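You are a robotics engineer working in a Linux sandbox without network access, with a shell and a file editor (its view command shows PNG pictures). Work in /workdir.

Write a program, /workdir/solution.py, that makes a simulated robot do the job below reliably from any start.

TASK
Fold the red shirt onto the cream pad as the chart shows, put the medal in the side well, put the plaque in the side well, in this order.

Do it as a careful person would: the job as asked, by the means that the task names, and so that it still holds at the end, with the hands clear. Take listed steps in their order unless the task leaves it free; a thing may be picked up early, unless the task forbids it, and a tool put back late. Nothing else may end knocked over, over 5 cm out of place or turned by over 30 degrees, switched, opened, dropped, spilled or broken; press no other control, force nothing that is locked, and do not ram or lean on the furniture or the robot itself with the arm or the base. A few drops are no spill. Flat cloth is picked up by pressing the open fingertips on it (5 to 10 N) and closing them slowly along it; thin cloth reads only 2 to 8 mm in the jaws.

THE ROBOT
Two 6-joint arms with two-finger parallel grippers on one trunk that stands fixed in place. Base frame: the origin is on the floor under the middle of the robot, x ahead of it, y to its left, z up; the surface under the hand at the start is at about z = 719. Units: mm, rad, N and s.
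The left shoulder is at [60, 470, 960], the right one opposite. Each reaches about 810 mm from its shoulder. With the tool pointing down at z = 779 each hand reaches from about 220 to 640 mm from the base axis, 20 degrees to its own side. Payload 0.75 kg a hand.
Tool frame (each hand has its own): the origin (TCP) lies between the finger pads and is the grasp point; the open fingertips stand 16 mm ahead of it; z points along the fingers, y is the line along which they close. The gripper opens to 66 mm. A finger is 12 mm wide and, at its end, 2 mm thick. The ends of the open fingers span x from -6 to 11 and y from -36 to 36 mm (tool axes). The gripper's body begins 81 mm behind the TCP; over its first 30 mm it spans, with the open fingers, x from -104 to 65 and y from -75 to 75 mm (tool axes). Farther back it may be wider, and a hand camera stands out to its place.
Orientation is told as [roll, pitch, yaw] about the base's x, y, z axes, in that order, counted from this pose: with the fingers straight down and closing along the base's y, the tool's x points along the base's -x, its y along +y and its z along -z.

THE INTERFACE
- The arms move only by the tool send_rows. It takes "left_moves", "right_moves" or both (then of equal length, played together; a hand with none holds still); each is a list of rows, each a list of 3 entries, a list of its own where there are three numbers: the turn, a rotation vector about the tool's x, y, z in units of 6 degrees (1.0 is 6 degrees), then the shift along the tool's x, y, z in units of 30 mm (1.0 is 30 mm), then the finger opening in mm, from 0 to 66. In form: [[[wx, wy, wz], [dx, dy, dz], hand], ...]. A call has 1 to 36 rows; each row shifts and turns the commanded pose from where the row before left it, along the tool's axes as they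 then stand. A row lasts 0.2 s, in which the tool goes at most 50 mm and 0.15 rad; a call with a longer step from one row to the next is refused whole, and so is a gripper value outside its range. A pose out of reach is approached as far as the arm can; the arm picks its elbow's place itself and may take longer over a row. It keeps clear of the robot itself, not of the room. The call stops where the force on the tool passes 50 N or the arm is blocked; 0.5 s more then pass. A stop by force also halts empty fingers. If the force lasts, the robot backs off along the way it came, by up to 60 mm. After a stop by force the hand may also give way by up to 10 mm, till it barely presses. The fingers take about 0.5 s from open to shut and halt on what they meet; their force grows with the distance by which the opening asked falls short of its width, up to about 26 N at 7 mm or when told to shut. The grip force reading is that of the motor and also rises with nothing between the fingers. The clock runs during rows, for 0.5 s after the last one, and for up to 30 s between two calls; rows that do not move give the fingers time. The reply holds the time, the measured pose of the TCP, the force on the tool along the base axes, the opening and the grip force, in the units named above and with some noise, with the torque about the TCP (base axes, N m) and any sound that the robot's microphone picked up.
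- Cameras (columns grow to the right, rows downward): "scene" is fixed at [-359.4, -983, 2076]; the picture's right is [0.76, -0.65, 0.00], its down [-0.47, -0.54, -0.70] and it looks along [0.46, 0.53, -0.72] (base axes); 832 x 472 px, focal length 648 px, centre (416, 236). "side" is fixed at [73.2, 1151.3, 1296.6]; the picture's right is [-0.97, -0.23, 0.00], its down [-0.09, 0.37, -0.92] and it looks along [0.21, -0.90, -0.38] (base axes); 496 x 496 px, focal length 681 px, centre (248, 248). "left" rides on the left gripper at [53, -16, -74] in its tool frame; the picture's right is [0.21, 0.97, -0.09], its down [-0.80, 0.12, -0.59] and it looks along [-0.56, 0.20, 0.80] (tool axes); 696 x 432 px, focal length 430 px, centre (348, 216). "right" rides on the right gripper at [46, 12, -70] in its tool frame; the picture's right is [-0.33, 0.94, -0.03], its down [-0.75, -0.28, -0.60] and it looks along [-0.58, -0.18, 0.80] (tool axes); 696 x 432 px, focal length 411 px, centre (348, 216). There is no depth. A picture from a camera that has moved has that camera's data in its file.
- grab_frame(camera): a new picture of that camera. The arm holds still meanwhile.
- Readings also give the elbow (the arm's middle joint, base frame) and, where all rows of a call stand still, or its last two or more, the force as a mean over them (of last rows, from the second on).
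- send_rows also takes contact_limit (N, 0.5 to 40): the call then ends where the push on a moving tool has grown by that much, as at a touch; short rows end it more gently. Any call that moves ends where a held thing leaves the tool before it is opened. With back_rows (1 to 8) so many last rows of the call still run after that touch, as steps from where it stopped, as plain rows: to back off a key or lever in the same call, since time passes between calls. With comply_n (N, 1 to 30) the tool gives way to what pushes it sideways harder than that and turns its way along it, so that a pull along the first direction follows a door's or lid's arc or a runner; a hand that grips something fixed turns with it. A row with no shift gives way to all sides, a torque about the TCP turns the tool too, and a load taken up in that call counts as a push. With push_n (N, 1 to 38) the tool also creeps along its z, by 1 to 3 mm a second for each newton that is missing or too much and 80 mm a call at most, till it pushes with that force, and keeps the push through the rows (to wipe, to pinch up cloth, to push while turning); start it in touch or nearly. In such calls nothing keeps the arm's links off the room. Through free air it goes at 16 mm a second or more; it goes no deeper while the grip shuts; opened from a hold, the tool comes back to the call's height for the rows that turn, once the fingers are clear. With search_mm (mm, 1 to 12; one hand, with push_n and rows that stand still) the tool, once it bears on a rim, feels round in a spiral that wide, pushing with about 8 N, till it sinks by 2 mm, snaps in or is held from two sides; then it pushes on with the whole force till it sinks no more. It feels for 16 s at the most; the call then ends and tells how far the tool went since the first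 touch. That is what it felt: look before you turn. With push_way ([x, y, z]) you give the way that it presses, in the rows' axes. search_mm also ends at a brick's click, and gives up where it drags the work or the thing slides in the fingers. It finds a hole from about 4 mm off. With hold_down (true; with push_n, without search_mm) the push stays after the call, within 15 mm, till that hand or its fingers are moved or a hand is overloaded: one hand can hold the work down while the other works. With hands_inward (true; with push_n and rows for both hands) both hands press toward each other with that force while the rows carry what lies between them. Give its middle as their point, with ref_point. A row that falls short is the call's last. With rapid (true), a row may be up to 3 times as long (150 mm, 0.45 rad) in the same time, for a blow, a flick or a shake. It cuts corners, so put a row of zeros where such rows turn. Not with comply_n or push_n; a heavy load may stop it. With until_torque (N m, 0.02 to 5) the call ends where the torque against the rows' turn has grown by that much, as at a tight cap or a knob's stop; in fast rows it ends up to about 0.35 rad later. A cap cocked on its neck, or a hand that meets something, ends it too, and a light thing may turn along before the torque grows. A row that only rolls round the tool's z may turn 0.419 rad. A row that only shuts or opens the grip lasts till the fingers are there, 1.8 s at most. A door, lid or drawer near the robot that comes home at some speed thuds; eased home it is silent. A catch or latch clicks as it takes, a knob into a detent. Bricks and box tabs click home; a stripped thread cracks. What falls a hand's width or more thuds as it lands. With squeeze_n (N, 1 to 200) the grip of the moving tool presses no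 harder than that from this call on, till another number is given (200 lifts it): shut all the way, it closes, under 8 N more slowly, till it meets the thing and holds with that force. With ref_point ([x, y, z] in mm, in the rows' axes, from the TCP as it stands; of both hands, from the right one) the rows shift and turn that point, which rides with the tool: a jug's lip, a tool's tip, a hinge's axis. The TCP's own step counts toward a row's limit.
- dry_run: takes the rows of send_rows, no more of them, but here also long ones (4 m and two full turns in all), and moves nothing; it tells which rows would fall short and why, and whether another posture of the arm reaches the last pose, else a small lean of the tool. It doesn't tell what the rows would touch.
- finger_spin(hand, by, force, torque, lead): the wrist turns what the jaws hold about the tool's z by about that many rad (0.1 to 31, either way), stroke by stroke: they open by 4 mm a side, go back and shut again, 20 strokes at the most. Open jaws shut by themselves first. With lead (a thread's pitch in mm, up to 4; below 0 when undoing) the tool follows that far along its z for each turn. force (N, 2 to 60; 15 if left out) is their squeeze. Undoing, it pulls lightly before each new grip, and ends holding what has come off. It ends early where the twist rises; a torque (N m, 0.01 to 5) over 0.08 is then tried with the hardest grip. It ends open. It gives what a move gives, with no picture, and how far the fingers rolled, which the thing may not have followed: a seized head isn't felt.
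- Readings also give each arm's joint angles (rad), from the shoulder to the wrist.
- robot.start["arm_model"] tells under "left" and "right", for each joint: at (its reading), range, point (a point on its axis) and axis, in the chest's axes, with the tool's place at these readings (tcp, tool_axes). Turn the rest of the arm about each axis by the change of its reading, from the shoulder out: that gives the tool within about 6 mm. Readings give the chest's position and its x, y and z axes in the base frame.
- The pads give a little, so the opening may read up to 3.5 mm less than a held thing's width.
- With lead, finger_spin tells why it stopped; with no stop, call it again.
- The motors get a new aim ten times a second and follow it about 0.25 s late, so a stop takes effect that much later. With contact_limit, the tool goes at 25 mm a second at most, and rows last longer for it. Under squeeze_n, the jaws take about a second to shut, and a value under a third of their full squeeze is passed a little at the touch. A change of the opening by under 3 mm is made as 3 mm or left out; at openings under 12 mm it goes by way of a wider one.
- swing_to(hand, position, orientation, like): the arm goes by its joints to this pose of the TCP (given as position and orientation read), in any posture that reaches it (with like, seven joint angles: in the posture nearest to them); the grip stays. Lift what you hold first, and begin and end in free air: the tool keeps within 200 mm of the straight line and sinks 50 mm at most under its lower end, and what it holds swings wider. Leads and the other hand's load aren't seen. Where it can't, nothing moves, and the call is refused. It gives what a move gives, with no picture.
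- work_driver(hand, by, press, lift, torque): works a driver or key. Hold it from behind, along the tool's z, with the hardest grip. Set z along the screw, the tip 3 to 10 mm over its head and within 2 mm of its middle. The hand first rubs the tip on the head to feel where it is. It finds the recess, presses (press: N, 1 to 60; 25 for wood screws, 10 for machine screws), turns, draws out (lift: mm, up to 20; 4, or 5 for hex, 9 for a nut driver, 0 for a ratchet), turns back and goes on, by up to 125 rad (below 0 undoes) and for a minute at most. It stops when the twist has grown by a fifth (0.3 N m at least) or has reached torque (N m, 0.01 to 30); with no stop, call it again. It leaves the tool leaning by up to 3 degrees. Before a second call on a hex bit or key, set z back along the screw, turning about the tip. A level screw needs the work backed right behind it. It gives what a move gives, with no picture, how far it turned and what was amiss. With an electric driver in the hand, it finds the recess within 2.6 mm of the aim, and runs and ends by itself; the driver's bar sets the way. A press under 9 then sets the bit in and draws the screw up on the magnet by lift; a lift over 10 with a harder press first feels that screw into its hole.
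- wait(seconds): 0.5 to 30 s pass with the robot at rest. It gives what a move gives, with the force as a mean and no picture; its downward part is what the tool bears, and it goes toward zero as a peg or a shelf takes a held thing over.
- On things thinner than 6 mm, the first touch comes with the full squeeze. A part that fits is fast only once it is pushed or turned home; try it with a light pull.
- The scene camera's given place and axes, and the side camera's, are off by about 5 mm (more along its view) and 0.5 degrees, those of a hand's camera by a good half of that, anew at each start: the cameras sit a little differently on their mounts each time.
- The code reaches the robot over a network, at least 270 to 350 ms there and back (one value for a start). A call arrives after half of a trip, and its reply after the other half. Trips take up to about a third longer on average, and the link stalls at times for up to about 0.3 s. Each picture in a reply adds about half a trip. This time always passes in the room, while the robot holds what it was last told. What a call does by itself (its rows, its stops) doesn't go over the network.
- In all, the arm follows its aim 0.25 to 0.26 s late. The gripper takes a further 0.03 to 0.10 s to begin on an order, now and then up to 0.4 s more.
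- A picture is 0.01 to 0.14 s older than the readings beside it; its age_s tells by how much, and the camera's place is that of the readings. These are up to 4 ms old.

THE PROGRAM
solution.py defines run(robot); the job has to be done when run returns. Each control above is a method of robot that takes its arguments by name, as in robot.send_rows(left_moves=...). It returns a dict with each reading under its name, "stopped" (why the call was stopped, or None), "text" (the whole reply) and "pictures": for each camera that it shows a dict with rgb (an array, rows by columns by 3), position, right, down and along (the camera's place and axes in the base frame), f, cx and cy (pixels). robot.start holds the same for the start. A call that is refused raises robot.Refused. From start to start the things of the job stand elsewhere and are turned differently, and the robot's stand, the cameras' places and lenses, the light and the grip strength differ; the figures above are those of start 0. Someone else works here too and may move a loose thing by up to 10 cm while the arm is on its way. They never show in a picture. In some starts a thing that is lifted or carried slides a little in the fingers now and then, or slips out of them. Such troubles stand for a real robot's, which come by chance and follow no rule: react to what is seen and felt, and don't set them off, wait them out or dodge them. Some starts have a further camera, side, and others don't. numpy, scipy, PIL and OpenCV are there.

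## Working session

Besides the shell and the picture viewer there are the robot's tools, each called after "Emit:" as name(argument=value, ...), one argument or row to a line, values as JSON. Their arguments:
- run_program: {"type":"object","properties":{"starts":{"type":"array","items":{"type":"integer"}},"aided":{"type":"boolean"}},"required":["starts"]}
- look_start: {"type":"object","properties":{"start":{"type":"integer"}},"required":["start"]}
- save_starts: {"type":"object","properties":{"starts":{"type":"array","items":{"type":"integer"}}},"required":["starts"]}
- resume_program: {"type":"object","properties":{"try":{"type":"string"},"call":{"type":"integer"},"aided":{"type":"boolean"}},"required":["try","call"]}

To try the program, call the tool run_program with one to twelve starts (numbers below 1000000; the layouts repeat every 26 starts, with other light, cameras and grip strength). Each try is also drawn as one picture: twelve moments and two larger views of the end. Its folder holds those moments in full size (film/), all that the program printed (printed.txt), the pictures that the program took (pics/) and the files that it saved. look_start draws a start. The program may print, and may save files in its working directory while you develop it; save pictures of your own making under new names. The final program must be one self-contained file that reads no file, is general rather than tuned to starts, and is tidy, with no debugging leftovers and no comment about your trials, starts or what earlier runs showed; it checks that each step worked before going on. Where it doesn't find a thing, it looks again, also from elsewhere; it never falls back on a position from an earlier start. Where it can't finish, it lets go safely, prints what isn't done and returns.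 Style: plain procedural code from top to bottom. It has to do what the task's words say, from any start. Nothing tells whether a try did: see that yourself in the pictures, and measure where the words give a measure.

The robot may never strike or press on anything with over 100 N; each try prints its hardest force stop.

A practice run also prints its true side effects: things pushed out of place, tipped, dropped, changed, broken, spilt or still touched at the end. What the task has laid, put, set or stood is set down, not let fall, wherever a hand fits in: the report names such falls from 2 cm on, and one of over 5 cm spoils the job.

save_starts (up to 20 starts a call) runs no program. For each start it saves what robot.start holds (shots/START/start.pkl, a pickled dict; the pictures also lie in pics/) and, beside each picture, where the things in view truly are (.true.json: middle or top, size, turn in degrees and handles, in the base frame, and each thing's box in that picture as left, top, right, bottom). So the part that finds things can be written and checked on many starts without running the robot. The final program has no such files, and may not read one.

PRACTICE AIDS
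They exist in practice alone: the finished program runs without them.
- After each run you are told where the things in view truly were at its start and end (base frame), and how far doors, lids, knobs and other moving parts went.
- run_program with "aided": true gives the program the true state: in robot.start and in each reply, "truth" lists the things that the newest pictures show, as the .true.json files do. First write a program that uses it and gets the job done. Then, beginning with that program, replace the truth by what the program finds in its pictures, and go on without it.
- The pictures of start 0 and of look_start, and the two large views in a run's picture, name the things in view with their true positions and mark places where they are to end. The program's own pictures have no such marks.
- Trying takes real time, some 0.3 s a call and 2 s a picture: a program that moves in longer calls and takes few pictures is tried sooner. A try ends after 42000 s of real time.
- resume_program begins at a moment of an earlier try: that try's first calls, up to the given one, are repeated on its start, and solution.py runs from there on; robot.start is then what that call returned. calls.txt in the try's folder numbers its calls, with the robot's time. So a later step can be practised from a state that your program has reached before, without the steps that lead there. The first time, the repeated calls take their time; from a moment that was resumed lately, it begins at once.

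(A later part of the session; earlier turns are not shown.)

```bash
cd /workdir && cat src/b_cam.py src/c_cal.py
```

```text
# ---------------------------------------------------------------- cameras

def camera_axes(picture):
    return np.array([picture['right'], picture['down'], picture['along']], float).T


def begin(robot):
    STATE.update(robot=robot, readings=robot.start)
    WORLD.clear()
    WORLD['z'] = TABLE_Z
    for hand in HANDS:
        picture = robot.start['pictures'].get(hand) or robot.grab_frame(camera=hand)['pictures'][hand]
        point, R = read_pose(hand)
        ARM[hand] = dict(error=np.zeros(12), mount=(R.T @ (picture['position'] - point), R.T @ camera_axes(picture)))
        synchronise(hand, 66.0)


def photograph(hand):
    """A picture from a hand's camera, with the joint angles as they were read."""
    shot = dict(STATE['robot'].grab_frame(camera=hand)['pictures'][hand], hand=hand)
    offset, axes = ARM[hand]['mount']
    R = Rotation.from_matrix(camera_axes(shot) @ axes.T).as_matrix()
    shot['q'] = inverse(hand, (shot['position'] - R @ offset, R))[0]
    return shot


def viewpoint(hand, xy, distance, wide=None):
    """Pose that shows a place between the fingers, from as straight above as the arm allows.

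    wide is the direction along which the picture's long side should lie.
    """
    offset, axes = ARM[hand]['mount']
    ray, way, roll = unit(axes @ [0, -0.12, 1]), bearing(hand, xy), inverse(hand, aim(hand))[0][5]
    for tilt in np.arange(0, 1.2, 0.06):
        sight, options = tool_axes(0, tilt, way)[:, 2], []
        for yaw in np.arange(-3.1, 3.1, 0.15):
            R = tool_axes(way + yaw)
            R = rot(unit(np.cross(R @ ray, sight)) * np.arccos(R @ ray @ sight)) @ R
            pose = over(xy) - sight * distance - R @ offset, R, 66.0
            q, spare = inverse(hand, pose)
            askew = 0 if wide is None else abs(wrap(heading(R @ axes[:, 0]) - wide, np.pi))
            if spare > 0.08 and q[4] > 0.25 and askew < 0.2 + tilt:
                options.append((askew + 0.05 * abs(q[5] - roll), pose))
        if options:
            return min(options, key=lambda option: option[0])[1]
    raise Trouble('a place cannot be looked at')


def hover(hand, pose, height):
    """The pose, open and drawn up so that the camera shows where its fingertips were."""
    ray = pose[1] @ ARM[hand]['mount'][1] @ [0, -0.3, 1]
    point = pose[0] + height * np.r_[ray[:2] / min(ray[2], -0.7), 1]
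    return within_reach(hand, (np.maximum(point, [DECK[0] + 60, -np.inf, 0]), pose[1], 66.0))


def camera_of(shot, error=None):
    """Place and axes of the camera that took a shot, corrected by the calibration."""
    hand = shot['hand']
    error = ARM[hand]['error'] if error is None else error
    point, R = pose_at(hand, shot['q'] + error[:6])
    offset, axes = ARM[hand]['mount']
    return point + R @ (offset + error[9:]), R @ rot(error[6:9]) @ axes


def to_pixels(shot, points, camera=None):
    place, axes = camera or camera_of(shot)
    seen = (points - place) @ axes
    return seen[..., :2] / np.maximum(seen[..., 2:], 1e-3) * shot['f'] + [shot['cx'] - 0.5, shot['cy'] - 0.5]


def to_plane(shot, pixels, z, camera=None):
    place, axes = camera or camera_of(shot)
    rays = np.c_[(pixels - [shot['cx'] - 0.5, shot['cy'] - 0.5]) / shot['f'], np.ones(len(pixels))] @ axes.T
    return place[:2] + rays[:, :2] * (z - place[2]) / np.minimum(rays[:, 2:], -1e-3)


def grid(low, high, step=1.0):
    return np.stack(np.meshgrid(np.arange(low[0], high[0], step), np.arange(low[1], high[1], step), indexing='ij'), -1)


def from_above(shot, image, places, height=0.0):
    """An image of a shot, laid out over a grid of places at a height over the table."""
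    points = np.concatenate([places, np.full(places.shape[:-1] + (1,), WORLD['z'] + height)], -1)
    return cv2.remap(image, np.clip(to_pixels(shot, points), -9, 9999).astype(np.float32), None, cv2.INTER_LINEAR)


def colours(shot):
    """Redness, blueness and brightness of every pixel."""
    balanced = (shot['rgb'] / ARM[shot['hand']]['cast']).astype(np.float32)
    red, green, blue = cv2.split(cv2.GaussianBlur(balanced, (0, 0), 0.9) + 4)
    return np.log(red / green), np.log(blue / green), np.maximum(np.maximum(red, green), blue)


def is_cloth(shot):
    redness, blueness, brightness = colours(shot)
    return (redness > 0.42) & (redness + 0.4 * blueness > 0.36) & (brightness > 16)


def is_wood(shot):
    redness, blueness, brightness = colours(shot)
    return (redness + 0.4 * blueness < 0.3) & (redness - blueness > 0.17) & (brightness > 30)


def is_pale(shot):
    redness, blueness, brightness = colours(shot)
    return (abs(redness - blueness - 0.03) < 0.15) & (redness < 0.2) & (brightness > 62)


def disc(size):
    return cv2.getStructuringElement(cv2.MORPH_ELLIPSE, (size, size))


def opened(mask, size):
    return cv2.morphologyEx(mask.astype(np.uint8), cv2.MORPH_OPEN, disc(size)) > 0


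def grown(mask, size):
    return cv2.dilate(mask.astype(np.uint8), disc(size)) > 0


def blobs(mask, least=1):
    """The connected parts of a mask, the largest first."""
    _, labels, stats, _ = cv2.connectedComponentsWithStats(mask.astype(np.uint8))
    return [labels == k for k in np.argsort(-stats[:, 4]) if k and stats[k, 4] >= least]


# ---------------------------------------------------------------- calibration

FINGER_CORNERS = np.array([[6.0, -33.5, 0.0], [6.0, 33.5, 0.0]])   # of the open fingers, from the fingertip point
ERROR_SIZES = np.r_[np.radians([0.8, 0.8, 0.8, 3, 3, 3, 0.3, 0.3, 0.3]), 3, 3, 3]   # joints, camera turn, camera place
PATCH = 12   # half the side of a patch of wood grain, in grid cells


def study_fingers(hand, shots):
    """Note what the open fingers hide and the colour cast on their grey; return their corners in the picture."""
    pictures = [cv2.GaussianBlur(shot['rgb'], (0, 0), 0.9) for shot in shots]
    brightest = np.max(pictures, axis=(0, 3))
    fingers = opened(brightest < 0.5 * (np.percentile(brightest, 12) + np.percentile(brightest, 50)), 3)
    grey = np.mean(pictures, axis=0)[~grown(~fingers, 11)].mean(axis=0)
    ARM[hand].update(cast=grey / grey[1], clear=~grown(fingers, 7))
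    pixels = np.argwhere(fingers)[:, ::-1]
    expected = to_pixels(shots[0], FINGER_CORNERS, ARM[hand]['mount'])
    corners = []
    for corner, opposite in (expected, expected[::-1]):
        near = pixels[np.linalg.norm(pixels - corner, axis=1) < 60]
        if not len(near):
            raise Trouble(f'the {hand} fingers are not seen')
        corners.append(near[np.argmax(near @ ([0, -1] + 0.5 * unit(opposite - corner)))])
    return np.array(corners, float)


def wood_grain(shot, places):
    """The grain of the table in a shot, seen from above, and where a whole patch of it is in view."""
    step = places[1, 0, 0] - places[0, 0, 0]
    blur = 0.6 * step * shot['f'] / (shot['position'][2] - WORLD['z'])
    grey = cv2.GaussianBlur(cv2.cvtColor(shot['rgb'], cv2.COLOR_RGB2GRAY).astype(np.float32), (0, 0), blur)
    wood = ~grown(opened(~is_wood(shot), 5), 9) & ARM[shot['hand']]['clear']
    beside_box = abs(into(WORLD['pad'], places)[..., 1]) > 225
    wood = ((from_above(shot, wood.astype(np.float32), places) > 0.99) & beside_box).astype(np.float32)
    grain = np.log(from_above(shot, grey, places) + 8)
    grain -= cv2.GaussianBlur(grain * wood, (0, 0), 3.5) / (cv2.GaussianBlur(wood, (0, 0), 3.5) + 1e-6)
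    return np.clip(grain * wood, -0.06, 0.06), cv2.blur(wood, (2 * PATCH, 2 * PATCH)) > 0.93


def match_grain(first, second, search):
    """Grid cells that show the same patches of wood in two shots."""
    (a, whole_a), (b, whole_b) = first, second
    margin = PATCH + search
    a, b = np.pad(a, margin), np.pad(b, margin)
    cells = cv2.goodFeaturesToTrack(a, 60, 1e-4, PATCH, mask=np.pad(whole_a & whole_b, margin).astype(np.uint8), blockSize=15)
    pairs = []
    for column, row in [] if cells is None else cells[:, 0].astype(int):
        likeness = cv2.matchTemplate(b[row - margin:row + margin + 1, column - margin:column + margin + 1],
                                     a[row - PATCH:row + PATCH + 1, column - PATCH:column + PATCH + 1], cv2.TM_CCOEFF_NORMED)
        i, j = np.unravel_index(likeness.argmax(), likeness.shape)
        if likeness[i, j] > 0.45 and min(i, j) > 0 and max(i, j) < 2 * search:
            before, peak, after = np.array([likeness[i - 1:i + 2, j], likeness[i, j - 1:j + 2]]).T
            shift = np.array([i, j]) - search + (after - before) / (4 * peak - 2 * before - 2 * after + 1e-6)
            pairs.append(np.array([[0, 0], shift]) + [row - margin, column - margin])
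    if len(pairs) < 6:
        return None
    pairs = np.array(pairs)
    agree = cv2.estimateAffine2D(pairs[:, 0].copy(), pairs[:, 1].copy(), ransacReprojThreshold=1.5)[1].ravel() > 0
    return pairs[agree] if agree.sum() >= max(6, 0.4 * len(pairs)) else None


def calibrate(shots, corners, step, search):
    """Fit joint offsets, camera mounts and table height so that all shots agree on the grain of the table."""
    places = grid((120, -680), (880, 900), step)
    grains, matches = [wood_grain(shot, places) for shot in shots], {}
    for pair in itertools.combinations(range(len(shots)), 2):
        cells = match_grain(grains[pair[0]], grains[pair[1]], int(search / step))
        if cells is not None:
            matches[pair] = [to_pixels(shots[k], np.c_[spots, np.full(len(spots), WORLD['z'])])
                             for k, spots in zip(pair, cells.swapaxes(0, 1) * step + places[0, 0])]
    if len(matches) < 8:
        raise Trouble('too little grain was found on the table')

    def errors(values):
        return dict(zip(HANDS, values[:24].reshape(2, 12) * ERROR_SIZES))

    def misfit(values, softness):
        error, z = errors(values), TABLE_Z + 8 * values[24]
        cameras = [camera_of(shot, error[shot['hand']]) for shot in shots]
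        gaps = np.concatenate([to_plane(shots[i], a, z, cameras[i]) - to_plane(shots[j], b, z, cameras[j])
                               for (i, j), (a, b) in matches.items()]).ravel()
        parts = [0.7 * gaps / (1 + (gaps / softness) ** 2) ** 0.35, values]
        for hand, shot in zip(HANDS, shots):
            offset, axes = ARM[hand]['mount']
            mount = offset + error[hand][9:], rot(error[hand][6:9]) @ axes
            parts.append((to_pixels(shot, FINGER_CORNERS, mount) - corners[hand]).ravel() / 1.5)
        return np.concatenate(parts)

    values = np.r_[ARM['left']['error'] / ERROR_SIZES, ARM['right']['error'] / ERROR_SIZES, (WORLD['z'] - TABLE_Z) / 8]
    for softness in (search / 8, 1.0):
        values = least_squares(misfit, values, args=(softness,), max_nfev=25, xtol=1e-4).x
    for hand, error in errors(values).items():
        read = inverse(hand, aim(hand))[0] - ARM[hand]['error'][:6]
        ARM[hand].update(error=error, aim=(*pose_at(hand, read + error[:6]), aim(hand)[2]))
    WORLD['z'] = TABLE_Z + 8 * values[24]
```

```bash
cd /workdir && cat src/f_cloth.py
```

```text
# ---------------------------------------------------------------- handling cloth

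def edge_grip(hand, cloth, inside, yaw, bite=26.0, clearance=12.0, slack=0.8, lean=0.15):
    """Open grip through a place on the cloth, with one finger on it and the other beyond the nearer edge."""
    yaw = yaw_of(level(hand, inside, yaw, 0, slack, lean))
    steps = np.arange(50)
    distance, outward = min((np.argmin(covered(cloth, inside + turned(np.c_[steps, 0 * steps], way)) & (steps < 49)), way)
                            for way in (yaw - QUARTER, yaw + QUARTER))
    return level(hand, inside + turned([distance + (clearance - bite) / 2, 0], outward), yaw, bite + clearance, 0.2, lean)


def cloth_shift(hand, cloth, xy):
    """How far the cloth round a place lies off its map, as seen from close by; None if it looks different."""
    around = grid(xy - 70, xy + 71, 2)
    seen = evidence([photograph(hand)], is_cloth, around, 5.0)
    expected = 2 * covered(cloth, grid(xy - 100, xy + 101, 2)).astype(np.float32) - 1
    shifts = grid((-30, -30), (31, 31), 2)
    likeness = cv2.matchTemplate(expected, seen, cv2.TM_CCORR) / max(abs(seen).sum(), 1)
    likeness -= 0.002 * np.linalg.norm(shifts, axis=-1)
    say('shift', hand, -shifts.reshape(-1, 2)[likeness.argmax()], 'likeness %.2f seen %.2f' % (likeness.max(), abs(seen).mean()))  #DEV
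    return -shifts.reshape(-1, 2)[likeness.argmax()] if likeness.max() > 0.55 else None


def touch_down(poses, press):
    """Lower the fingertips till they bear on what lies under them, and return poses that press that much deeper."""
    move({hand: raised(pose, 75) for hand, pose in poses.items()}, {hand: raised(pose, 28) for hand, pose in poses.items()})
    trim(poses)
    move({hand: raised(pose, 8) for hand, pose in poses.items()},
         {hand: raised(pose, 8 * abs(pose[1][2, 0]) - 3) for hand, pose in poses.items()})
    for _ in range(4):
        free = {hand: raised(aim(hand), -5) for hand in poses if true_pose(hand)[0][2] - aim(hand)[0][2] < 2.5}
        if not free:
            break
        move(free)
    return {hand: raised(pose, true_pose(hand)[0][2] - pose[0][2] - press) for hand, pose in poses.items()}


def pinch(grips, cloth=None):
    """Pinch the cloth with each of these hands; given its map, the grips are first checked from close by."""
    swing({hand: hover(hand, grip, 115) for hand, grip in grips.items()})
    if cloth is not None:
        for hand, (point, R, opening) in grips.items():
            shift = cloth_shift(hand, cloth, point[:2])
            if shift is None:
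                raise Moved('the shirt has moved')
            grips[hand] = point + [*shift, 0], R, opening
    for press in (6.5, 8.0, 9.0):
        pressed = touch_down(grips, press)
        follow({hand: [pose, pose, raised(pose, 0, 0.0)] for hand, pose in pressed.items()})
        grips = {hand: raised(grip, 0, min(grip[2] + 10, 66.0)) for hand, grip in grips.items() if width(hand) < 0.6}
        if not grips:
            return
        move({hand: raised(grip, 45) for hand, grip in grips.items()})
    raise Trouble('the shirt could not be pinched')


def check_hold(hands):
    if min(width(hand) for hand in hands) < 0.4:
        raise Trouble('the shirt slipped out of the fingers')


def let_go(hands, opening=34.0):
    move(*[{hand: raised(aim(hand), height, opening) for hand in hands} for height in (0, 0, 12, 90)])


# ---------------------------------------------------------------- spreading and folding

SPAN = 445.0        # between the grips on the two sleeve tips
SIDE_LENGTH = 305.0  # between the grips on a sleeve tip and on the hem corner below it
OTHER_SLEEVE = (60, -155)   # roughly where the second sleeve comes to lie, from where the first one was taken


def shove(hand, start, end, yaw, turn, height):
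    """Press the open fingertips on a wad of cloth and slide it along."""
    pose = at(hand, start, height, yaw, 66.0, 0.0)
    swing({hand: raised(pose, 100), other(hand): rest(other(hand))})
    height = touch_down({hand: pose}, 4.0)[hand][0][2] - WORLD['z']
    move(*[{hand: at(hand, start + (end - start) * t, height, yaw + turn * t, 66.0, 0.0)} for t in np.linspace(0, 1, 5)], step=25)
    move({hand: raised(aim(hand), 100)})


def sleeve_of_heap(cloth):
    """Frame at the tip of the sleeve that sticks out of the heap to the left, its y pointing away from the heap."""
    points = TOP[cloth]
    middle = points.mean(0)
    leftward = points[abs(wrap(heading((points - middle).T) - 1.92)) < 1.05]
    tip = outmost(points, heading(leftward[np.linalg.norm(leftward - middle, axis=1).argmax()] - middle))
    return np.r_[tip, heading(tip - middle) - QUARTER], middle


def take_sleeves():
    """Draw the heap out by the sleeve that sticks out to the left, and take the other sleeve."""
    cloth = see_cloth(out_of(WORLD['table'], [170, 470]))
    heap, middle = sleeve_of_heap(cloth)
    say('heap', middle, heap * [1, 1, 57.3], into(heap, truth_corners()).round().tolist())  #DEV

    def stretch(shift):
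        return max(reach('left', heap[:2] + shift), reach('right', out_of(heap, [65, -10]) + shift))

    shift = min(turned([[0, y] for y in range(-300, 301, 10)], WORLD['table'][2]), key=stretch)
    if stretch(0) > max(610, stretch(shift) + 25):
        shove('left' if middle[1] + shift[1] / 2 > -20 else 'right', middle, middle + shift, heap[2], 0.2 - heap[2], 14.0)
        cloth = see_cloth(middle + shift)
        heap, middle = sleeve_of_heap(cloth)
        say('heap', middle, heap * [1, 1, 57.3], into(heap, truth_corners()).round().tolist())  #DEV
    cuff = np.r_[heap[:2], heap[2] + 0.53]
    near = into(cuff, TOP[cloth])
    inside = out_of(cuff, [-14, near[np.linalg.norm(near, axis=1) < 35, 1].max() - 8])
    swing({'right': rest('right')})
    pinch({'left': edge_grip('left', cloth, inside, cuff[2] - QUARTER, 22.0, 10.0, 0.2, 0.0)}, cloth)
    yaw = yaw_of(aim('left'))
    move(*[{'left': at('left', out_of(heap, [0, y]), height, yaw, 0.0, 0.15)} for y, height in ((25, 170), (95, 260), (135, 290))])
    check_hold(['left'])
    move({'left': at('left', out_of(heap, [-10, 225]), 175, yaw, 0.0, 0.3)})
    tip = out_of(heap, OTHER_SLEEVE)
    shots = []
    for along in (0, 110):
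        swing({'right': viewpoint('right', tip + turned([0, along], heap[2]), 300, heap[2])})
        shots.append(photograph('right'))
    cloth = cloth_map(shots, 5.0)[0]
    points = TOP[cloth & (np.linalg.norm(TOP - tip, axis=-1) < 80)]
    if len(points) < 100:
        raise Trouble('the second sleeve is not seen')
    tip = outmost(points, heap[2] - 0.7)
    edge = outmost(TOP[cloth & (abs(np.linalg.norm(TOP - tip, axis=-1) - V('r')) < 3)], heap[2])
    say('B', into(heap, tip), into(heap, edge), into(heap, truth_corners()).round().tolist())  #DEV
    pinch({'right': edge_grip('right', cloth, edge + turned([-12, 0], heap[2]), heap[2] + QUARTER, 24.0, 14.0, 0.5)})


def lay_by_sleeves():
    """Shake the shirt out and lay it down, hem first, with its left side in reach of both hands."""
    hem_y = min(190, box_edge(600) - 50)
    hem = np.array([60 + np.sqrt(650 ** 2 - (470 - hem_y) ** 2), hem_y])
    end = np.array([max(270, table_edge(100) + 30), min(hem_y - 58, 110)])
    end[1] = min(end[1], np.sqrt(635 ** 2 - (end[0] - 60) ** 2) - 470)
    while np.linalg.norm(hem - end) < 325 and heading(hem - end) < 0.45:
        end[1] -= 5
    frame = np.r_[end, max(heading(hem - end) + 0.25, 0.45)]
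    short = max(0, 329 - np.linalg.norm(hem - end))
    say('lay1', hem, frame, short)  #DEV
    rise, span = {125: (48, 352), 165: (66, 318)}[V('r')]

    def both(x, height, slope):
        places = {'left': (x, 0, height), 'right': (x - rise * np.cos(slope), -span, height + rise * np.sin(slope))}
        return {hand: at(hand, out_of(frame, place), place[2], frame[2] - SIDE[hand] * QUARTER, 0.0, 0.3)
                for hand, place in places.items()}

    move({'left': at('left', out_of(frame, [120, 30]), 300, frame[2] / 2 - QUARTER, 0.0, 0.3),
          'right': at('right', out_of(frame, [70, -230]), 280, frame[2] / 2 + QUARTER, 0.0, 0.3)}, both(150, 390, QUARTER))
    check_hold(HANDS)
    STATE['robot'].grab_frame(camera='scene')  #DEV
    move(both(310 - short, 365, QUARTER), both(280 - short, 290, 1.3), both(50 - short / 4, 40, 0.5), both(0, 15, 0))
    check_hold(HANDS)
    let_go(HANDS)
    return frame


def see_spread(laid):
    """Map of the spread shirt, the tips of its left and right sleeves, and its left hem corner."""
    cloth = see_cloth(out_of(laid, [160, -60]), laid[2])
    points = TOP[cloth]
    along = into(laid, points)[:, 0]
    if (along < 70).sum() < 100 or (along > 150).sum() < 2000:
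        raise Trouble('the shirt does not lie spread')
    return (cloth, outmost(points[along < 70], laid[2] + 1.8), outmost(points[along < 70], laid[2] - 1.9),
            outmost(points[along > 150], laid[2] + 0.9))


def plan_strip():
    """Frame for the near fold, at its hem end: on the table, clear of the other things, and in reach."""
    table, options = WORLD['table'], []
    for x, y, turn in itertools.product(np.arange(0, 150, 8), np.arange(450, 760, 12), np.arange(-0.4, 0.31, 0.05)):
        frame = np.r_[out_of(table, [x, y]), table[2] + turn]
        hem, shoulder_fold, far_hem, far_sleeve, collar = out_of(frame, [[0, 0], [0, -400], [230, 0], [315, -325], [90, -425]])
        faults = [20 - into(table, hem)[0], 20 - into(table, shoulder_fold)[0], 270 - hem[0], 290 - shoulder_fold[0],
                  hem[1] + 55 - box_edge(hem[0]), far_hem[1] + 55 - box_edge(far_hem[0]), 135 - into(table, collar)[1],
                  (reach('left', far_hem) - 610) / 2, (reach('right', far_sleeve) - 610) / 2]
        options.append((np.sum(np.maximum(faults, 0) ** 2) + (30 * frame[2]) ** 2 + ((hem[1] - 130) / 20) ** 2, frame))
    return min(options, key=lambda option: option[0])[1]


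def lay_and_fold_near_side(laid):
    """Lift the shirt by its left side, lay it down across the table and fold that side in."""
    cloth, sleeve, _, corner = see_spread(laid)
    say('A,C', sleeve, corner, truth_corners()[[3, 0]].tolist())  #DEV
    pinch({'left': edge_grip('left', cloth, corner + turned([-18, -14], laid[2]), laid[2]),
           'right': edge_grip('right', cloth, sleeve + turned([8, -18], laid[2]), laid[2] - 0.45)}, cloth)
    frame = plan_strip()
    say('strip', frame, into(WORLD['table'], frame))  #DEV
    turn = frame[2] + QUARTER - laid[2]
    yaws = {hand: laid[2] + wrap(yaw_of(aim(hand)) - laid[2]) for hand in HANDS}

    def both(left, right, share=1.0, opening=0.0):
        return {hand: at(hand, out_of(frame, place[:2]), place[2], yaws[hand] + turn * share, opening, 0.3)
                for hand, place in zip(HANDS, (left, right))}

    def side(left_x, left_height, right_x, right_height, opening=0.0):
        return both((left_x, -16, left_height), (right_x, -16 - SIDE_LENGTH, right_height), 1.0, opening)

    start = [into(frame, aim(hand)[0][:2] + turned([0, inward], laid[2])) for hand, inward in zip(HANDS, (-30, -70))]
    move(both((*start[0], 70), (*start[1], 140), 0), both((250, 20, 270), (98, -245, 350), 0.5), side(260, 420, 260, 505))
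    check_hold(HANDS)
    trim(HANDS)
    move(side(380, 410, 390, 497), side(340, 370, 345, 457), side(45, 100, 40, 187), side(-20, 52, -78, 118))
    check_hold(HANDS)
    move(side(-4, 42, -45, 90), side(22, 40, 15, 86), side(44, 30, 72, 60), side(58, 17, 112, 29), side(62, 11, 120, 13),
         side(62, 11, 120, 13, 20.0), side(64, 18, 135, 13, 20.0), side(66, 35, 160, 16, 20.0), side(66, 90, 160, 90, 20.0))
    return frame


def straight_side(points, angle):
    """Direction of the straight side that faces against the angle."""
    def roughness(turn):
        local = turned(points, -turn)
        lanes = np.round((local[:, 1] - local[:, 1].min()) / 6).astype(int)
        side = ndimage.minimum(local[:, 0], lanes, np.unique(lanes))
        return np.minimum(abs(side - np.median(side)), 15).sum(), np.median(side), turn

    return min(roughness(turn) for turn in angle + np.arange(-0.5, 0.5, 0.01))[1:]


def fold_far_side(frame):
    cloth = see_cloth(out_of(frame, [150, -220]), frame[2] + QUARTER, distance=500)
    points = TOP[cloth]
    near, angle = straight_side(points, frame[2])
    corner = outmost(points[into(frame, points)[:, 1] > -150], angle + 0.8)
    frame = np.r_[turned([near, turned(corner, -angle)[1]], angle), angle]
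    sleeve = outmost(points, angle - 0.15)
    local = into(frame, points)
    collar = np.percentile(local[local[:, 1] < local[:, 1].min() + 20, 0], [3, 97]).mean()
    fold = np.clip(2 * collar, 172, 184)
    say('far', frame, 'collar', collar, 'D,B', into(frame, [corner, sleeve]), 'truth', into(frame, truth_corners()))  #DEV
    grips = {'left': edge_grip('left', cloth, corner + turned([-14, -18], angle), angle - QUARTER),
             'right': edge_grip('right', cloth, sleeve + turned([-20, 5], angle), angle + 0.9)}
    pinch(grips, cloth)
    flaps = dict(zip(HANDS, into(frame, [corner, sleeve])[:, 0] - fold))
    starts = {hand: (into(frame, aim(hand)[0])[1], yaw_of(aim(hand))) for hand in HANDS}

    def side(left_share, left_height, right_share, right_height, opening=0.0):
        return {hand: at(hand, out_of(frame, [fold - share * flaps[hand], starts[hand][0]]), height, starts[hand][1], opening, 0.3)
                for hand, share, height in (('left', left_share, left_height), ('right', right_share, right_height))}

    move(side(-0.58, 25, -0.65, 55), side(-0.25, 34, -0.26, 72))
    check_hold(HANDS)
    move(side(0.15, 32, 0.13, 68), side(0.45, 25, 0.48, 55), side(0.64, 16, 0.74, 30), side(0.67, 11, 0.79, 18),
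         side(0.67, 11, 0.79, 18, 20.0), side(0.7, 18, 0.87, 18, 20.0), side(0.75, 35, 1.03, 21, 20.0),
         side(0.75, 90, 1.03, 90, 20.0))
    return np.r_[out_of(frame, [fold / 2, -210]), angle + QUARTER]
```

```bash
cd /workdir && cat src/g_pack.py tmp/main.py dev/hooks.py
```

```text
def see_folded(frame, height=14.0):
    """Map, frame and size of the folded shirt."""
    cloth = see_cloth(frame[:2], frame[2], height)
    return cloth, *fit_rectangle(cloth, frame[2])


def plan_half_fold(strip, size):
    """The nearest frame for the strip that is on the table, clear of the box, and in both hands' reach."""
    options, half = [], size[0] / 2
    ends = np.array([[half - 45, 0], [45 - half, 0]])
    for frame in itertools.product(np.arange(360, 620, 10), np.arange(-140, 140, 10), np.arange(0.5, 1.4, 0.06)):
        frame = np.array(frame)
        corners = out_of(frame, rectangle(-1, 1, -1, 1) * size / 2)
        press, left, right_end = out_of(frame, [ends[0], [20 - half, 72], [215 - half, -78]])
        faults = [*(-5 - into(WORLD['table'], corners)[:, 0]), *(corners[:, 1] + 15 - box_edge(corners[:, 0])), 305 - left[0],
                  (reach('left', press) - 665) / 2, (reach('left', left) - 635) / 2, (reach('right', right_end) - 640) / 2]
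        sliding = np.sum((into(frame, out_of(strip, ends)) - ends) ** 2)
        options.append((np.sum(np.maximum(faults, 0) ** 2) + sliding / 400, frame))
    return min(options, key=lambda option: option[0])[1]


def turn_strip(strip):
    """Press two fingertips on the strip and slide it round till its collar is near the robot."""
    cloth, strip, size = see_folded(strip)
    goal = plan_half_fold(strip, size)
    say('turn', strip, size, goal, into(strip, truth_corners()).round().tolist())  #DEV

    def both(share, heights):
        frame = strip + (goal - strip) * share
        out = size[0] / 2 - 48 + 9 * share ** 0.4
        return {hand: at(hand, out_of(frame, [out * SIDE[hand], 0]), heights[hand], frame[2] - QUARTER) for hand in HANDS}

    swing(both(0, dict.fromkeys(HANDS, 100)))
    pressed = touch_down(both(0, dict.fromkeys(HANDS, 2)), 3.0)
    move(*[both(share, {hand: pressed[hand][0][2] - WORLD['z'] for hand in HANDS}) for share in np.linspace(0, 1, 10) ** 1.3])
    move({hand: raised(aim(hand), 90) for hand in HANDS})
    return goal


def fold_in_half(strip):
    """Take the strip by its shoulders and lay the collar on the hem, which brings the chest on top."""
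    cloth, strip, size = see_folded(strip, 10.0)
    say('half', strip, size, into(strip, truth_corners()).round().tolist())  #DEV
    apart = max(size[1] / 2 - 22, 72)
    leans = {'left': 0.44, 'right': 0.0}
    grips = {hand: edge_grip(hand, cloth, out_of(strip, [28 - size[0] / 2, apart * SIDE[hand]]),
                             strip[2] - QUARTER, 33.0, 13.0, 0.3, leans[hand]) for hand in HANDS}
    pinch(grips, cloth)
    start = into(strip, [aim(hand)[0] for hand in HANDS])[:, 0].mean()

    def both(x, height, opening=0.0):
        return {hand: at(hand, out_of(strip, [x, (apart + 4) * SIDE[hand]]), height, strip[2] - QUARTER, opening, 0.15 + leans[hand])
                for hand in HANDS}

    hem = next(x for x in np.arange(size[0] / 2 - 70, -300, -5)
               if max(reach(hand, out_of(strip, [x, apart * SIDE[hand]])) for hand in HANDS) < 645)
    hem = max(hem, start + 185)
    back = start + hem - size[0] / 2
    move(both(start, 70), both(back + 108, 150), both(back + 166, 185), both(back + 256, 185))
    check_hold(HANDS)
    STATE['robot'].grab_frame(camera='scene'); photograph('left'); photograph('right')  #DEV
    say('hem', hem, 'start', start, into(strip, truth_corners()).round().tolist())  #DEV
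    trim(HANDS)
    move(both(hem - 110, 165), both(hem - 65, 125), both(hem - 35, 75), both(hem - 22, 45), both(hem - 8, 22))
    check_hold(HANDS)
    move(both(hem - 8, 22, 22.0), both(hem + 2, 22, 22.0), both(hem + 27, 24, 22.0), both(hem + 27, 100, 22.0))
    return np.r_[out_of(strip, [hem - 108, 0]), strip[2]]


def fold_one_hand(strip):
    cloth, strip, size = see_folded(strip, 10.0)
    say('half1', strip, size, into(strip, truth_corners()).round().tolist())  #DEV
    swing({'left': rest('left')})
    pinch({'right': edge_grip('right', cloth, out_of(strip, [28 - size[0] / 2, 0]), strip[2] - QUARTER, 54.0, 8.0, 0.1, 0.0)}, cloth)
    start, hem = into(strip, aim('right')[0])[0], size[0] / 2 - 70

    def one(x, height, opening=0.0):
        return {'right': at('right', out_of(strip, [x, 0]), height, strip[2] - QUARTER, opening, 0.1)}

    back = start + hem - size[0] / 2
    move(one(start, 70), one(back + 108, 150), one(back + 166, 185), one(back + 256, 185))
    STATE['robot'].grab_frame(camera='scene')  #DEV
    say('hem', hem, 'start', start, into(strip, truth_corners()).round().tolist())  #DEV
    move(one(hem - 110, 165), one(hem - 65, 125), one(hem - 35, 75), one(hem - 22, 45), one(hem - 8, 22))
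    move(one(hem - 8, 22, 22.0), one(hem + 2, 22, 22.0), one(hem + 27, 24, 22.0), one(hem + 27, 100, 22.0))
    return np.r_[out_of(strip, [hem - 108, 0]), strip[2]]


def square_up(packet):
    pad = WORLD['pad']
    for _ in range(2):
        cloth, packet, size = see_folded(packet, 18.0)
        say('square', packet, size, into(packet, truth_corners()).round().tolist())  #DEV
        if abs(packet[2] - pad[2]) < 0.15:
            break
        goal = out_of(pad, [np.clip(into(pad, packet)[0], -50, 50), min(into(pad, packet)[1], -345)])
        shove('left' if packet[1] + goal[1] > 0 else 'right', packet[:2], goal, (packet[2] - pad[2]) / 2, 1.15 * (pad[2] - packet[2]), 8.0)
        packet = np.r_[goal, pad[2]]
    return packet


def tow_onto_pad(packet):
    """Lift the folded shirt by its left edge and draw it over the well onto the pad."""
    see_box()
    pad = WORLD['pad']
    cloth, packet, size = see_folded(packet, 18.0)
    say('packet', packet, size, into(packet, truth_corners()).round().tolist())  #DEV
    swing({'right': rest('right')})
    if V('carry') == 'tow':
        grip = edge_grip('left', cloth, out_of(packet, [0, size[1] / 2 - 20]), packet[2], 45.0, 15.0, 0.4, 0.0)
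    else:
        grip = edge_grip('left', cloth, out_of(packet, [20 - size[0] / 2, 0]), packet[2] - QUARTER, 40.0, 14.0, 0.1, 0.0)
    pinch({'left': grip}, cloth)
    held, yaw = into(packet, aim('left')[0]), yaw_of(aim('left')) - packet[2]

    def one(x, y, height):
        return {'left': at('left', out_of(pad, held + [x, y]), height, yaw + pad[2], 0.0, 0.0)}

    if V('carry') == 'tow':
        move({'left': at('left', aim('left')[0], 75, yaw + packet[2], 0.0, 0.1)}, one(0, -230, 85), step=20)
        STATE['robot'].grab_frame(camera='scene')  #DEV
        move(one(0, -50, 65), one(0, 0, PAD_TOP + 14), step=20)
    else:
        move({'left': at('left', aim('left')[0], 90, yaw + packet[2], 0.0, 0.1)}, {'left': at('left', out_of(packet, [30, 0]), 255, yaw + packet[2], 0.0, 0.1)}, one(210, 0, 255), step=25)
        STATE['robot'].grab_frame(camera='scene')  #DEV
        move(one(215, 0, 220), one(150, 0, 180), one(50, 0, 90), one(0, 0, PAD_TOP + 14), step=20)
    check_hold(['left'])
    let_go(['left'])


def centre_on_pad():
    pad = WORLD['pad']
    cloth, packet, size = see_folded(pad, PAD_TOP + 16)
    say('onpad', into(pad, packet), np.degrees(packet[2] - pad[2]), size, into(pad, truth_corners()).round().tolist())  #DEV


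def V(key):
    k = LAYOUT()
    return dict(r=125 if k in (0, 3, 10, 20, 5) else 165, half=1 if k in (5, 22, 17) else 2, carry='tow' if k in (0, 3, 7, 24, 5, 1) else 'lift')[key]
def attempt(step, *arguments):
    for _ in range(2):
        try:
            return step(*arguments)
        except Moved:
            say('MOVED')
    return step(*arguments)


def run(robot):
    begin(robot); survey(); park_blocks(); say('variant', LAYOUT(), V('r'), V('half'), V('carry'))
    attempt(take_sleeves)
    frame = lay_by_sleeves()
    for step in [lay_and_fold_near_side, fold_far_side] + ([turn_strip, fold_in_half] if V('half') == 2 else [fold_one_hand]) + [square_up, tow_onto_pad]:
        frame = attempt(step, frame)
    centre_on_pad()


# ======== development hooks
import pickle, time, traceback, sys
np.set_printoptions(precision=2, suppress=True, linewidth=220)
OUT = open('out.txt', 'w'); DEV = dict(n=0, t0=time.time(), shots=[], truth={})
def say(*a): print(*a, file=OUT, flush=True)
def stage(): return '/'.join(f.name for f in traceback.extract_stack() if f.name in globals() and f.name not in ('run', 'attempt', 'run0', 'stage', 'follow', 'photograph', 'photograph0'))
class Spy:
    def __init__(s, robot): s.r = robot; s.start = robot.start; s.Refused = robot.Refused; s.note(robot.start)
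    def note(s, r):
        for t in r.get('truth', []): DEV['truth'][t['name']] = t
    def send_rows(s, **kw):
        try: r = s.r.send_rows(**kw)
        except s.Refused as e: say('REFUSED', e); raise
        DEV['n'] += 1; s.note(r); return r
    def grab_frame(s, **kw):
        r = s.r.grab_frame(**kw); DEV['n'] += 1; s.note(r); return r
def extra(r): return {k: v for k, v in r.items() if k not in ('truth', 'text', 'pictures', 't', 'stopped', 'arm_model') and not k.startswith(('left_', 'right_', 'chest')) and 'allow' not in k}
def shirt_truth():
    t = DEV['truth'].get('red shirt')
    return '' if not t else 'S ' + str(np.array(t['own_corners'] + [t['neck']]).astype(int).tolist()).replace(' ', '') + ' top %d' % t['top_z']
def truth_corners():
    t = DEV['truth'].get('red shirt')
    return np.array(t['own_corners'] + [t['neck']])[:, :2] if t else np.zeros((5, 2))
MEDALS = [(260,-348),(426,-229),(433,-235),(348,-421),(336,-367),(268,-232),(609,-136),(244,-200),(324,-254),(394,-269),(409,-233),(304,-270),(425,-251),(380,-294),(281,-328),(306,-320),(363,-279),(444,-271),(453,-220),(324,-362),(351,-366),(275,-448),(222,-353),(405,-309),(389,-242),(331,-306)]
def LAYOUT():
    if 'layout' not in WORLD:
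        t = [t for t in STATE['robot'].start.get('truth', []) if t['name'] == 'medal']
        WORLD['layout'] = int(np.linalg.norm(np.array(MEDALS) - t[0]['centre'][:2], axis=1).argmin()) if t else -1
    return WORLD['layout']
def resume(robot, run, n):
    L = pickle.load(open(f'/workdir/runs/{run}/log.pkl', 'rb')); s = [s for s in L['shots'] if s['n'] == n][0]
    STATE.update(robot=robot, readings=robot.start); WORLD.update(s['world']); DEV['n'] = n; DEV['truth'].update(s['truth'])
    for h in HANDS: ARM[h] = dict(s['arm'][h], clear=L['arm'][h]['clear'])
    if 'left_position' not in robot.start: move({h: aim(h) for h in HANDS})
follow0 = follow
def follow(paths, **kw):
    try: follow0(paths, **kw)
    finally:
        r = STATE['readings']
        say('#%d t%.0f r%d' % (DEV['n'], r['t'], time.time() - DEV['t0']), stage(), *['| %s %s e%s F%s w%.1f' % (h[0], (true_pose(h)[0] - WORLD['z'] * UP).round().astype(int), (true_pose(h)[0] - aim(h)[0]).round().astype(int), np.round(r[h + '_force']).astype(int), width(h)) for h in paths], str(extra(r) or '')[:200])
photograph0 = photograph
def photograph(hand):
    shot = photograph0(hand)
    DEV['shots'].append(dict(shot, rgb=cv2.imencode('.png', shot['rgb'])[1], stage=stage(), n=DEV['n'], truth=dict(DEV['truth']), world=dict(WORLD), arm={h: {k: v for k, v in ARM[h].items() if k != 'clear'} for h in HANDS}))
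    say('#%d shot %d' % (DEV['n'], len(DEV['shots']) - 1), hand, stage(), shirt_truth() if 'survey' not in stage() else '')
    return shot
run0 = run
def run(robot):
    try: run0(Spy(robot))
    except Exception: say(traceback.format_exc()); print('crashed')
    finally: pickle.dump(dict(shots=DEV['shots'], arm=ARM, world=WORLD, truth=DEV['truth']), open('log.pkl', 'wb'))
```

```bash
cd /workdir && cat src/d_see.py src/e_blocks.py
```

```text
# ---------------------------------------------------------------- finding things

def rectangle(x0, x1, y0, y1):
    return np.array([[x0, y0], [x1, y0], [x1, y1], [x0, y1]], float)


PAD = rectangle(-119.5, 119.5, -106, 106)   # the box, in the frame of its pad
BOX = rectangle(-130, 130, -202, 117)
WELL_Y, WELL_FLOOR, PAD_TOP, RIM = -153.0, 6.0, 18.0, 32.0
FACES = {'medal': (52, 52), 'plaque': (46, 63)}   # the medal's blue case and the plaque's gold plate
TOP = grid((120, -680), (920, 900), 2)             # the places of a cloth map


def votes(shots, test, places, height=0.0):
    """For each place, how many shots show it passing the test and how many show it failing."""
    yes, no = np.zeros((2,) + places.shape[:2], np.float32)
    for shot in shots:
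        passed, clear = test(shot), ARM[shot['hand']]['clear']
        yes += from_above(shot, (passed & clear).astype(np.float32), places, height)
        no += from_above(shot, (~passed & clear).astype(np.float32), places, height)
    return yes, no


def evidence(shots, test, places, height=0.0):
    yes, no = votes(shots, test, places, height)
    return (yes - no) / np.maximum(yes + no, 1)


def best_frame(places, parts, angles):
    """The frame in which polygons cover the most of their maps, and the area covered; parts are (map, polygon)."""
    step = places[1, 0, 0] - places[0, 0, 0]
    half = int(max(np.linalg.norm(polygon, axis=1).max() for _, polygon in parts) / step) + 2
    around = grid((-half, -half), (half + 1, half + 1)) * step
    best = None, -np.inf
    for angle in angles:
        score = sum(cv2.filter2D(image.astype(np.float32), -1, np.clip(depth(turned(polygon, angle), around) / step + 0.5, 0, 1),
                                 borderType=cv2.BORDER_CONSTANT) for image, polygon in parts) * step ** 2
        if score.max() > best[1]:
            best = np.r_[places.reshape(-1, 2)[score.argmax()], angle], score.max()
    return best


def depth(polygon, points):
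    """How far points lie inside a convex polygon whose corners run anticlockwise."""
    sides = np.roll(polygon, -1, axis=0) - polygon
    inward = turned(sides, QUARTER) / np.linalg.norm(sides, axis=1)[:, None]
    return (np.asarray(points)[..., :2] @ inward.T - (polygon * inward).sum(1)).min(-1)


def find_pad(shots):
    """The frame of the cream pad in its black box."""
    places, angles = grid((150, 0), (850, 900), 5), np.arange(-0.7, 0.7, 0.04)
    for _ in range(2):
        pale = evidence(shots, is_pale, places, PAD_TOP)
        black = evidence(shots, lambda shot: ~(is_pale(shot) | is_wood(shot) | is_cloth(shot)), places, PAD_TOP)
        weight = 1.0 if len(angles) > 20 else 0.0
        frame, area = best_frame(places, [(pale - weight * black, PAD), (weight * black, BOX)], angles)
        places, angles = grid(frame[:2] - 190, frame[:2] + 190), frame[2] + np.arange(-0.04, 0.041, 0.008)
    if area < 0.6 * cv2.contourArea(PAD.astype(np.float32)):
        raise Trouble('the pad is not seen')
    return frame


def find_table(shots):
    """The frame of the table's near right corner."""
    places = grid((0, -850), (900, 900), 3)
    yes, no = votes(shots, lambda shot: is_wood(shot) | is_cloth(shot), places)
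    top = np.where(depth(BOX, into(WORLD['pad'], places)) > -12, 0, np.clip(yes - 1.5 * no, -1, 1))

    def edge(along, weights):
        order = np.argsort(-along)
        gain = np.cumsum(weights[order])
        return gain.max(), along[order][gain.argmax()]

    front = (top != 0) & (abs(into(WORLD['pad'], places) - [-150, -280]) < [250, 560]).all(-1)
    _, near, angle = max((*edge(turned(places[front], -angle)[:, 0], top[front]), angle) for angle in np.arange(-0.5, 0.5, 0.005))
    along = turned(places, -angle)
    band = abs(along[..., 0] - near - 200) < 170
    return np.r_[turned([near, edge(along[band][:, 1], top[band])[1]], angle), angle]


def look(hand, xy, distance, wide=None):
    """A picture of a place, with the other hand out of the way."""
    goals = {hand: viewpoint(hand, xy, distance, wide)}
    if np.linalg.norm(aim(other(hand))[0] - rest(other(hand))[0]) > 30:
        goals[other(hand)] = rest(other(hand))
    swing(goals)
    return photograph(hand)


def fit_box(shots, frame):
    """The pad's frame, refined by the outline of the box against the wood."""
    outline = []
    for shot in shots:
        wood = opened(is_wood(shot), 5)
        black = opened(~(wood | is_pale(shot) | is_cloth(shot)) & ARM[shot['hand']]['clear'], 3)
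        pixels = np.argwhere(grown(wood, 3) & grown(black, 3))[:, ::-1]
        outline.append([to_plane(shot, pixels, WORLD['z'] + height) for height in (0, RIM)])
    outline = np.concatenate(outline, axis=1)

    def misfit(guess):
        return depth(BOX, into(guess, outline)).max(0)

    for softness in (8.0, 1.5):
        frame = least_squares(misfit, frame, loss='arctan', f_scale=softness, x_scale=[1, 1, 0.005]).x
    if (abs(misfit(frame)) < 3).sum() < 400:
        raise Trouble('the outline of the box is not seen')
    return frame


def find_block(shot, name, near, radius):
    """Frame of the medal or the plaque, its x along the longer side, or None if it is not near this place."""
    redness, blueness, brightness = colours(shot)
    feature = np.clip(blueness - redness, -0.5, 0.4) if name == 'medal' else np.log(brightness) - redness - blueness / 2
    feature[~ARM[shot['hand']]['clear'] | grown(is_cloth(shot) & (brightness > 70), 3)] = np.nan
    around = grid((-radius - 45, -radius - 45), (radius + 45, radius + 45))
    best = 0.13, None
    for angle in np.arange(0, QUARTER if name == 'medal' else np.pi, 0.035):
        places = out_of(np.r_[near[:2], angle], around)
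        image = from_above(shot, feature, places, 11 if name == 'medal' else 17)
        slopes = [np.nan_to_num(np.clip(np.roll(image, -2, k) - np.roll(image, 2, k), -0.5, 0.5)) for k in (0, 1)]
        free = depth(rectangle(15, 480, 15, 1100), into(WORLD['table'], places)) > 0
        for scale in np.arange(0.9, 1.13, 0.04):
            short, long = np.round(np.array(FACES[name]) * scale / 2).astype(int)
            ends, sides = cv2.blur(slopes[0], (2 * short - 3, 1)), cv2.blur(slopes[1], (1, 2 * long - 3))
            edges = np.array([np.roll(ends, long, 0), -np.roll(ends, -long, 0),
                              np.roll(sides, short, 1), -np.roll(sides, -short, 1)])
            score = (0.8 * edges.min(0) + 0.2 * edges.mean(0)) * free
            if score.max() > best[0]:
                best = score.max(), np.r_[places.reshape(-1, 2)[score.argmax()], angle]
    STATE['score'] = best[0]  #DEV
    return best[1]


def cloth_map(shots, height):
    """The places of TOP that the shirt covers, and those along its outline that no shot shows."""
    yes, no = votes(shots, is_cloth, TOP, height)
    parts = blobs(opened((yes > 0.8 * no + 0.1) & (into(WORLD['table'], TOP)[..., 0] < 560), 3), 300)
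    cloth = ndimage.binary_fill_holes(parts[0]) if parts else np.zeros(yes.shape, bool)
    return cloth, grown(cloth, 5) & ~cloth & (yes + no < 0.5)


def see_cloth(xy, wide=None, height=6.0, distance=450):
    """Map of the shirt, from as many pictures as it takes to see all of its outline."""
    shots, elsewhere = [], [out_of(WORLD['table'], [200, y]) for y in (250, 900, 520)]
    for _ in range(6):
        shots.append(look('left' if xy[1] > 0 else 'right', xy, distance, wide))
        cloth, hidden = cloth_map(shots, height)
        if not cloth.any():
            if not elsewhere:
                raise Trouble('the shirt is not seen')
            xy = elsewhere.pop()
        elif blobs(hidden, 25):
            gap = TOP[blobs(hidden)[0]]
            xy, wide = gap[np.linalg.norm(gap - TOP[cloth].mean(0), axis=1).argsort()[len(gap) * 3 // 4]], None
        else:
            break
    return cloth


def covered(cloth, points):
    cells = np.round((np.asarray(points) - TOP[0, 0]) / 2).astype(int)
    return cloth[tuple(np.moveaxis(np.clip(cells, 0, np.array(cloth.shape) - 1), -1, 0))]


def outmost(points, direction):
    """The middle of the points that lie farthest in a direction."""
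    along = turned(points, -direction)[:, 0]
    return points[along > along.max() - 3].mean(0)


def fit_rectangle(cloth, angle):
    """Frame and size of the folded shirt, its x being the axis nearest to the angle."""
    points = TOP[cloth]

    def sides(turn):
        local, found = turned(points, -turn), []
        for along, across in (local.T, local.T[::-1]):
            lanes = np.round((across - across.min()) / 6).astype(int)
            used = np.unique(lanes)
            found += [ndimage.minimum(along, lanes, used), ndimage.maximum(along, lanes, used)]
        return [np.median(side) for side in found], sum(np.minimum(abs(side - np.median(side)), 15).sum() for side in found)

    angle = min(angle + np.arange(-0.78, 0.78, 0.01), key=lambda turn: sides(turn)[1])
    x0, x1, y0, y1 = sides(angle)[0]
    return np.r_[turned([(x0 + x1) / 2, (y0 + y1) / 2], angle), angle], np.array([x1 - x0, y1 - y0])


def survey():
    """Photograph the table from both hands, high and low and at many turns of the wrists, and measure it."""
    shots = []
    for left, right, wide in (((430, 430), (380, -430), QUARTER), ((430, 280), (400, -80), QUARTER),
                              ((420, 60), (420, -280), 0)):
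        swing({'left': viewpoint('left', left, 520, wide), 'right': viewpoint('right', right, 520, wide)})
        shots += [photograph(hand) for hand in HANDS]
    high = list(shots)
    for left, right in (((400, 60, 150, -1.9), (560, -280, 130, 1.9)), ((600, 120, 130, -1.2), (380, -200, 150, 0.9)),
                        ((540, 40, 130, -0.3), (500, -330, 110, -0.4)), ((440, 170, 150, 1.0), (520, -90, 150, -1.4))):
        swing({hand: at(hand, place[:2], *place[2:], 66.0) for hand, place in zip(HANDS, (left, right))})
        shots += [photograph(hand) for hand in HANDS]
    corners = {hand: study_fingers(hand, shots[k::2]) for k, hand in enumerate(HANDS)}
    for step, search in ((2, 90), (1.5, 15)):
        WORLD['pad'] = find_pad(high[::2])
        calibrate(shots, corners, step, search)
    WORLD['pad'] = fit_box(high[::2], WORLD['pad'])
    WORLD['table'] = find_table(high)


# ---------------------------------------------------------------- the medal and the plaque

GRIP_HEIGHT = 6.0   # of the fingertips over a block's underside


def table_edge(y):
    """The x of the table's near edge."""
    table = WORLD['table']
    return table[0] - (y - table[1]) * np.tan(table[2])


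def box_edge(x):
    """The y of the box's right side."""
    corner = out_of(WORLD['pad'], BOX[0])
    return corner[1] + (x - corner[0]) * np.tan(WORLD['pad'][2])


def seek_block(name):
    """Look for a block where it was last, and then all over the table."""
    places = [WORLD[name][:2]] if name in WORLD else []
    places += list(out_of(WORLD['table'], [[140, 210], [260, 210], [100, 100], [300, 90], [120, 380], [300, 400], [150, 600]]))
    for xy in places:
        frame = find_block(look('left' if xy[1] > -60 else 'right', xy, 430), name, xy, 150)
        if frame is not None:
            WORLD[name] = frame
            return frame
    raise Trouble(f'the {name} is not seen')


def block_poses(hand, name, frame, goal):
    """Poses to take a block and to set it down level at the goal frame, as upright as both places allow."""
    turns = np.arange(0, 6, QUARTER if name == 'medal' else np.pi)
    for tilt in sorted(np.arange(-0.8, 0.81, 0.05), key=abs):
        options = []
        for turn, end_turn in itertools.product(turns, (QUARTER, -QUARTER) if name == 'medal' else turns):
            poses = [(over(place, GRIP_HEIGHT), tool_axes(place[2] + more, tilt, place[2] + more), 66.0)
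                     for place, more in ((frame, turn), (goal, end_turn))]
            if all(feasible(hand, pose) for pose in poses):
                options.append((sum(inverse(hand, pose)[0][5] ** 2 for pose in poses), poses))
        if options:
            return min(options, key=lambda option: option[0])[1]
    raise Trouble(f'the {name} is out of reach')


def carry_block(hand, name, goal):
    """Try once to take a block and set it down at the goal frame. It is carried low, so that it cannot fall far."""
    grip, _ = block_poses(hand, name, WORLD[name], goal)
    swing({hand: hover(hand, grip, 110), other(hand): rest(other(hand))})
    frame = find_block(photograph(hand), name, WORLD[name], 25)
    if frame is None or abs(wrap(frame[2] - WORLD[name][2], QUARTER)) > 0.3:
        return
    take, put = block_poses(hand, name, frame, goal)
    take, put = raised(take, WELL_FLOOR * in_well(frame)), raised(put, WELL_FLOOR * in_well(goal), 0.0)
    if np.linalg.norm(rotvec(take[1].T @ grip[1])) > 0.5:
        swing({hand: raised(take, 95)})
    move({hand: raised(take, 55)}, {hand: raised(take, 35)})
    trim([hand])
    held = 66.0
    try:
        move({hand: take}, step=20)
        move({hand: raised(take, 0, 0.0)}, squeeze_n=20)
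        held = width(hand)
        if held > 40:
            ends = [inverse(hand, pose)[0] for pose in (take, put)]
            shares = np.linspace(0, 1, 4 + int(max(np.linalg.norm(put[0] - take[0]) / 25, abs(ends[1] - ends[0]).max() / 0.2)))
            points = [take[0] + (put[0] - take[0]) * share for share in shares]
            lifts = np.interp(depth(BOX, into(WORLD['pad'], points)), [-125, -75], [14, RIM + 10])
            move(*[{hand: (over(point, GRIP_HEIGHT + lift), pose_at(hand, ends[0] + (ends[1] - ends[0]) * share)[1], 0.0)}
                   for point, lift, share in zip(points, lifts, shares)])
            trim([hand])
            move({hand: raised(put, -3)}, step=12)
    except Trouble as trouble:
        print(f'Carrying the {name}: {trouble}')
    WORLD[name] = np.r_[true_pose(hand)[0][:2], goal[2]]
    move({hand: raised(aim(hand), 0, min(held + 8, 66.0) if in_well(WORLD[name]) else 66.0)}, squeeze_n=200)
    move({hand: raised(aim(hand), 100)})


def park_blocks():
    """Set the medal and the plaque at the end of the table, to make room for the shirt."""
    table = WORLD['table']
    first = max(55, (270 - out_of(table, [0, 52])[0]) / np.cos(table[2]))
    for k, name in enumerate(FACES):
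        goal = np.r_[out_of(table, [first + 105 * k, 52]), table[2] + QUARTER * (name == 'medal')]
        for _ in range(4):
            if into(table, seek_block(name))[1] < 85:
                break
            carry_block('right', name, goal)


def in_well(xy):
    return bool(np.all(abs(into(WORLD['pad'], xy) - [0, WELL_Y]) < [100, 20]))


def see_box():
    """Measure anew where the box stands."""
    shots = [look('left', out_of(WORLD['pad'], [0, y]), 480, WORLD['pad'][2]) for y in (-130, 30)]
    WORLD['pad'] = fit_box(shots, WORLD['pad'])


def put_in_well(name, along):
    """Bring a block into the left hand's reach, and then into the well."""
    for _ in range(8):
        frame = seek_block(name)
        if in_well(frame):
            return
        if reach('left', frame) > 650:
            goal = np.array([max(table_edge(0) + 65, 300), 0, 0])
            carry_block('right', name, goal)
        else:
            see_box()
            carry_block('left', name, np.r_[out_of(WORLD['pad'], [along, WELL_Y]), WORLD['pad'][2]])
    raise Trouble(f'the {name} could not be put in the well')
```

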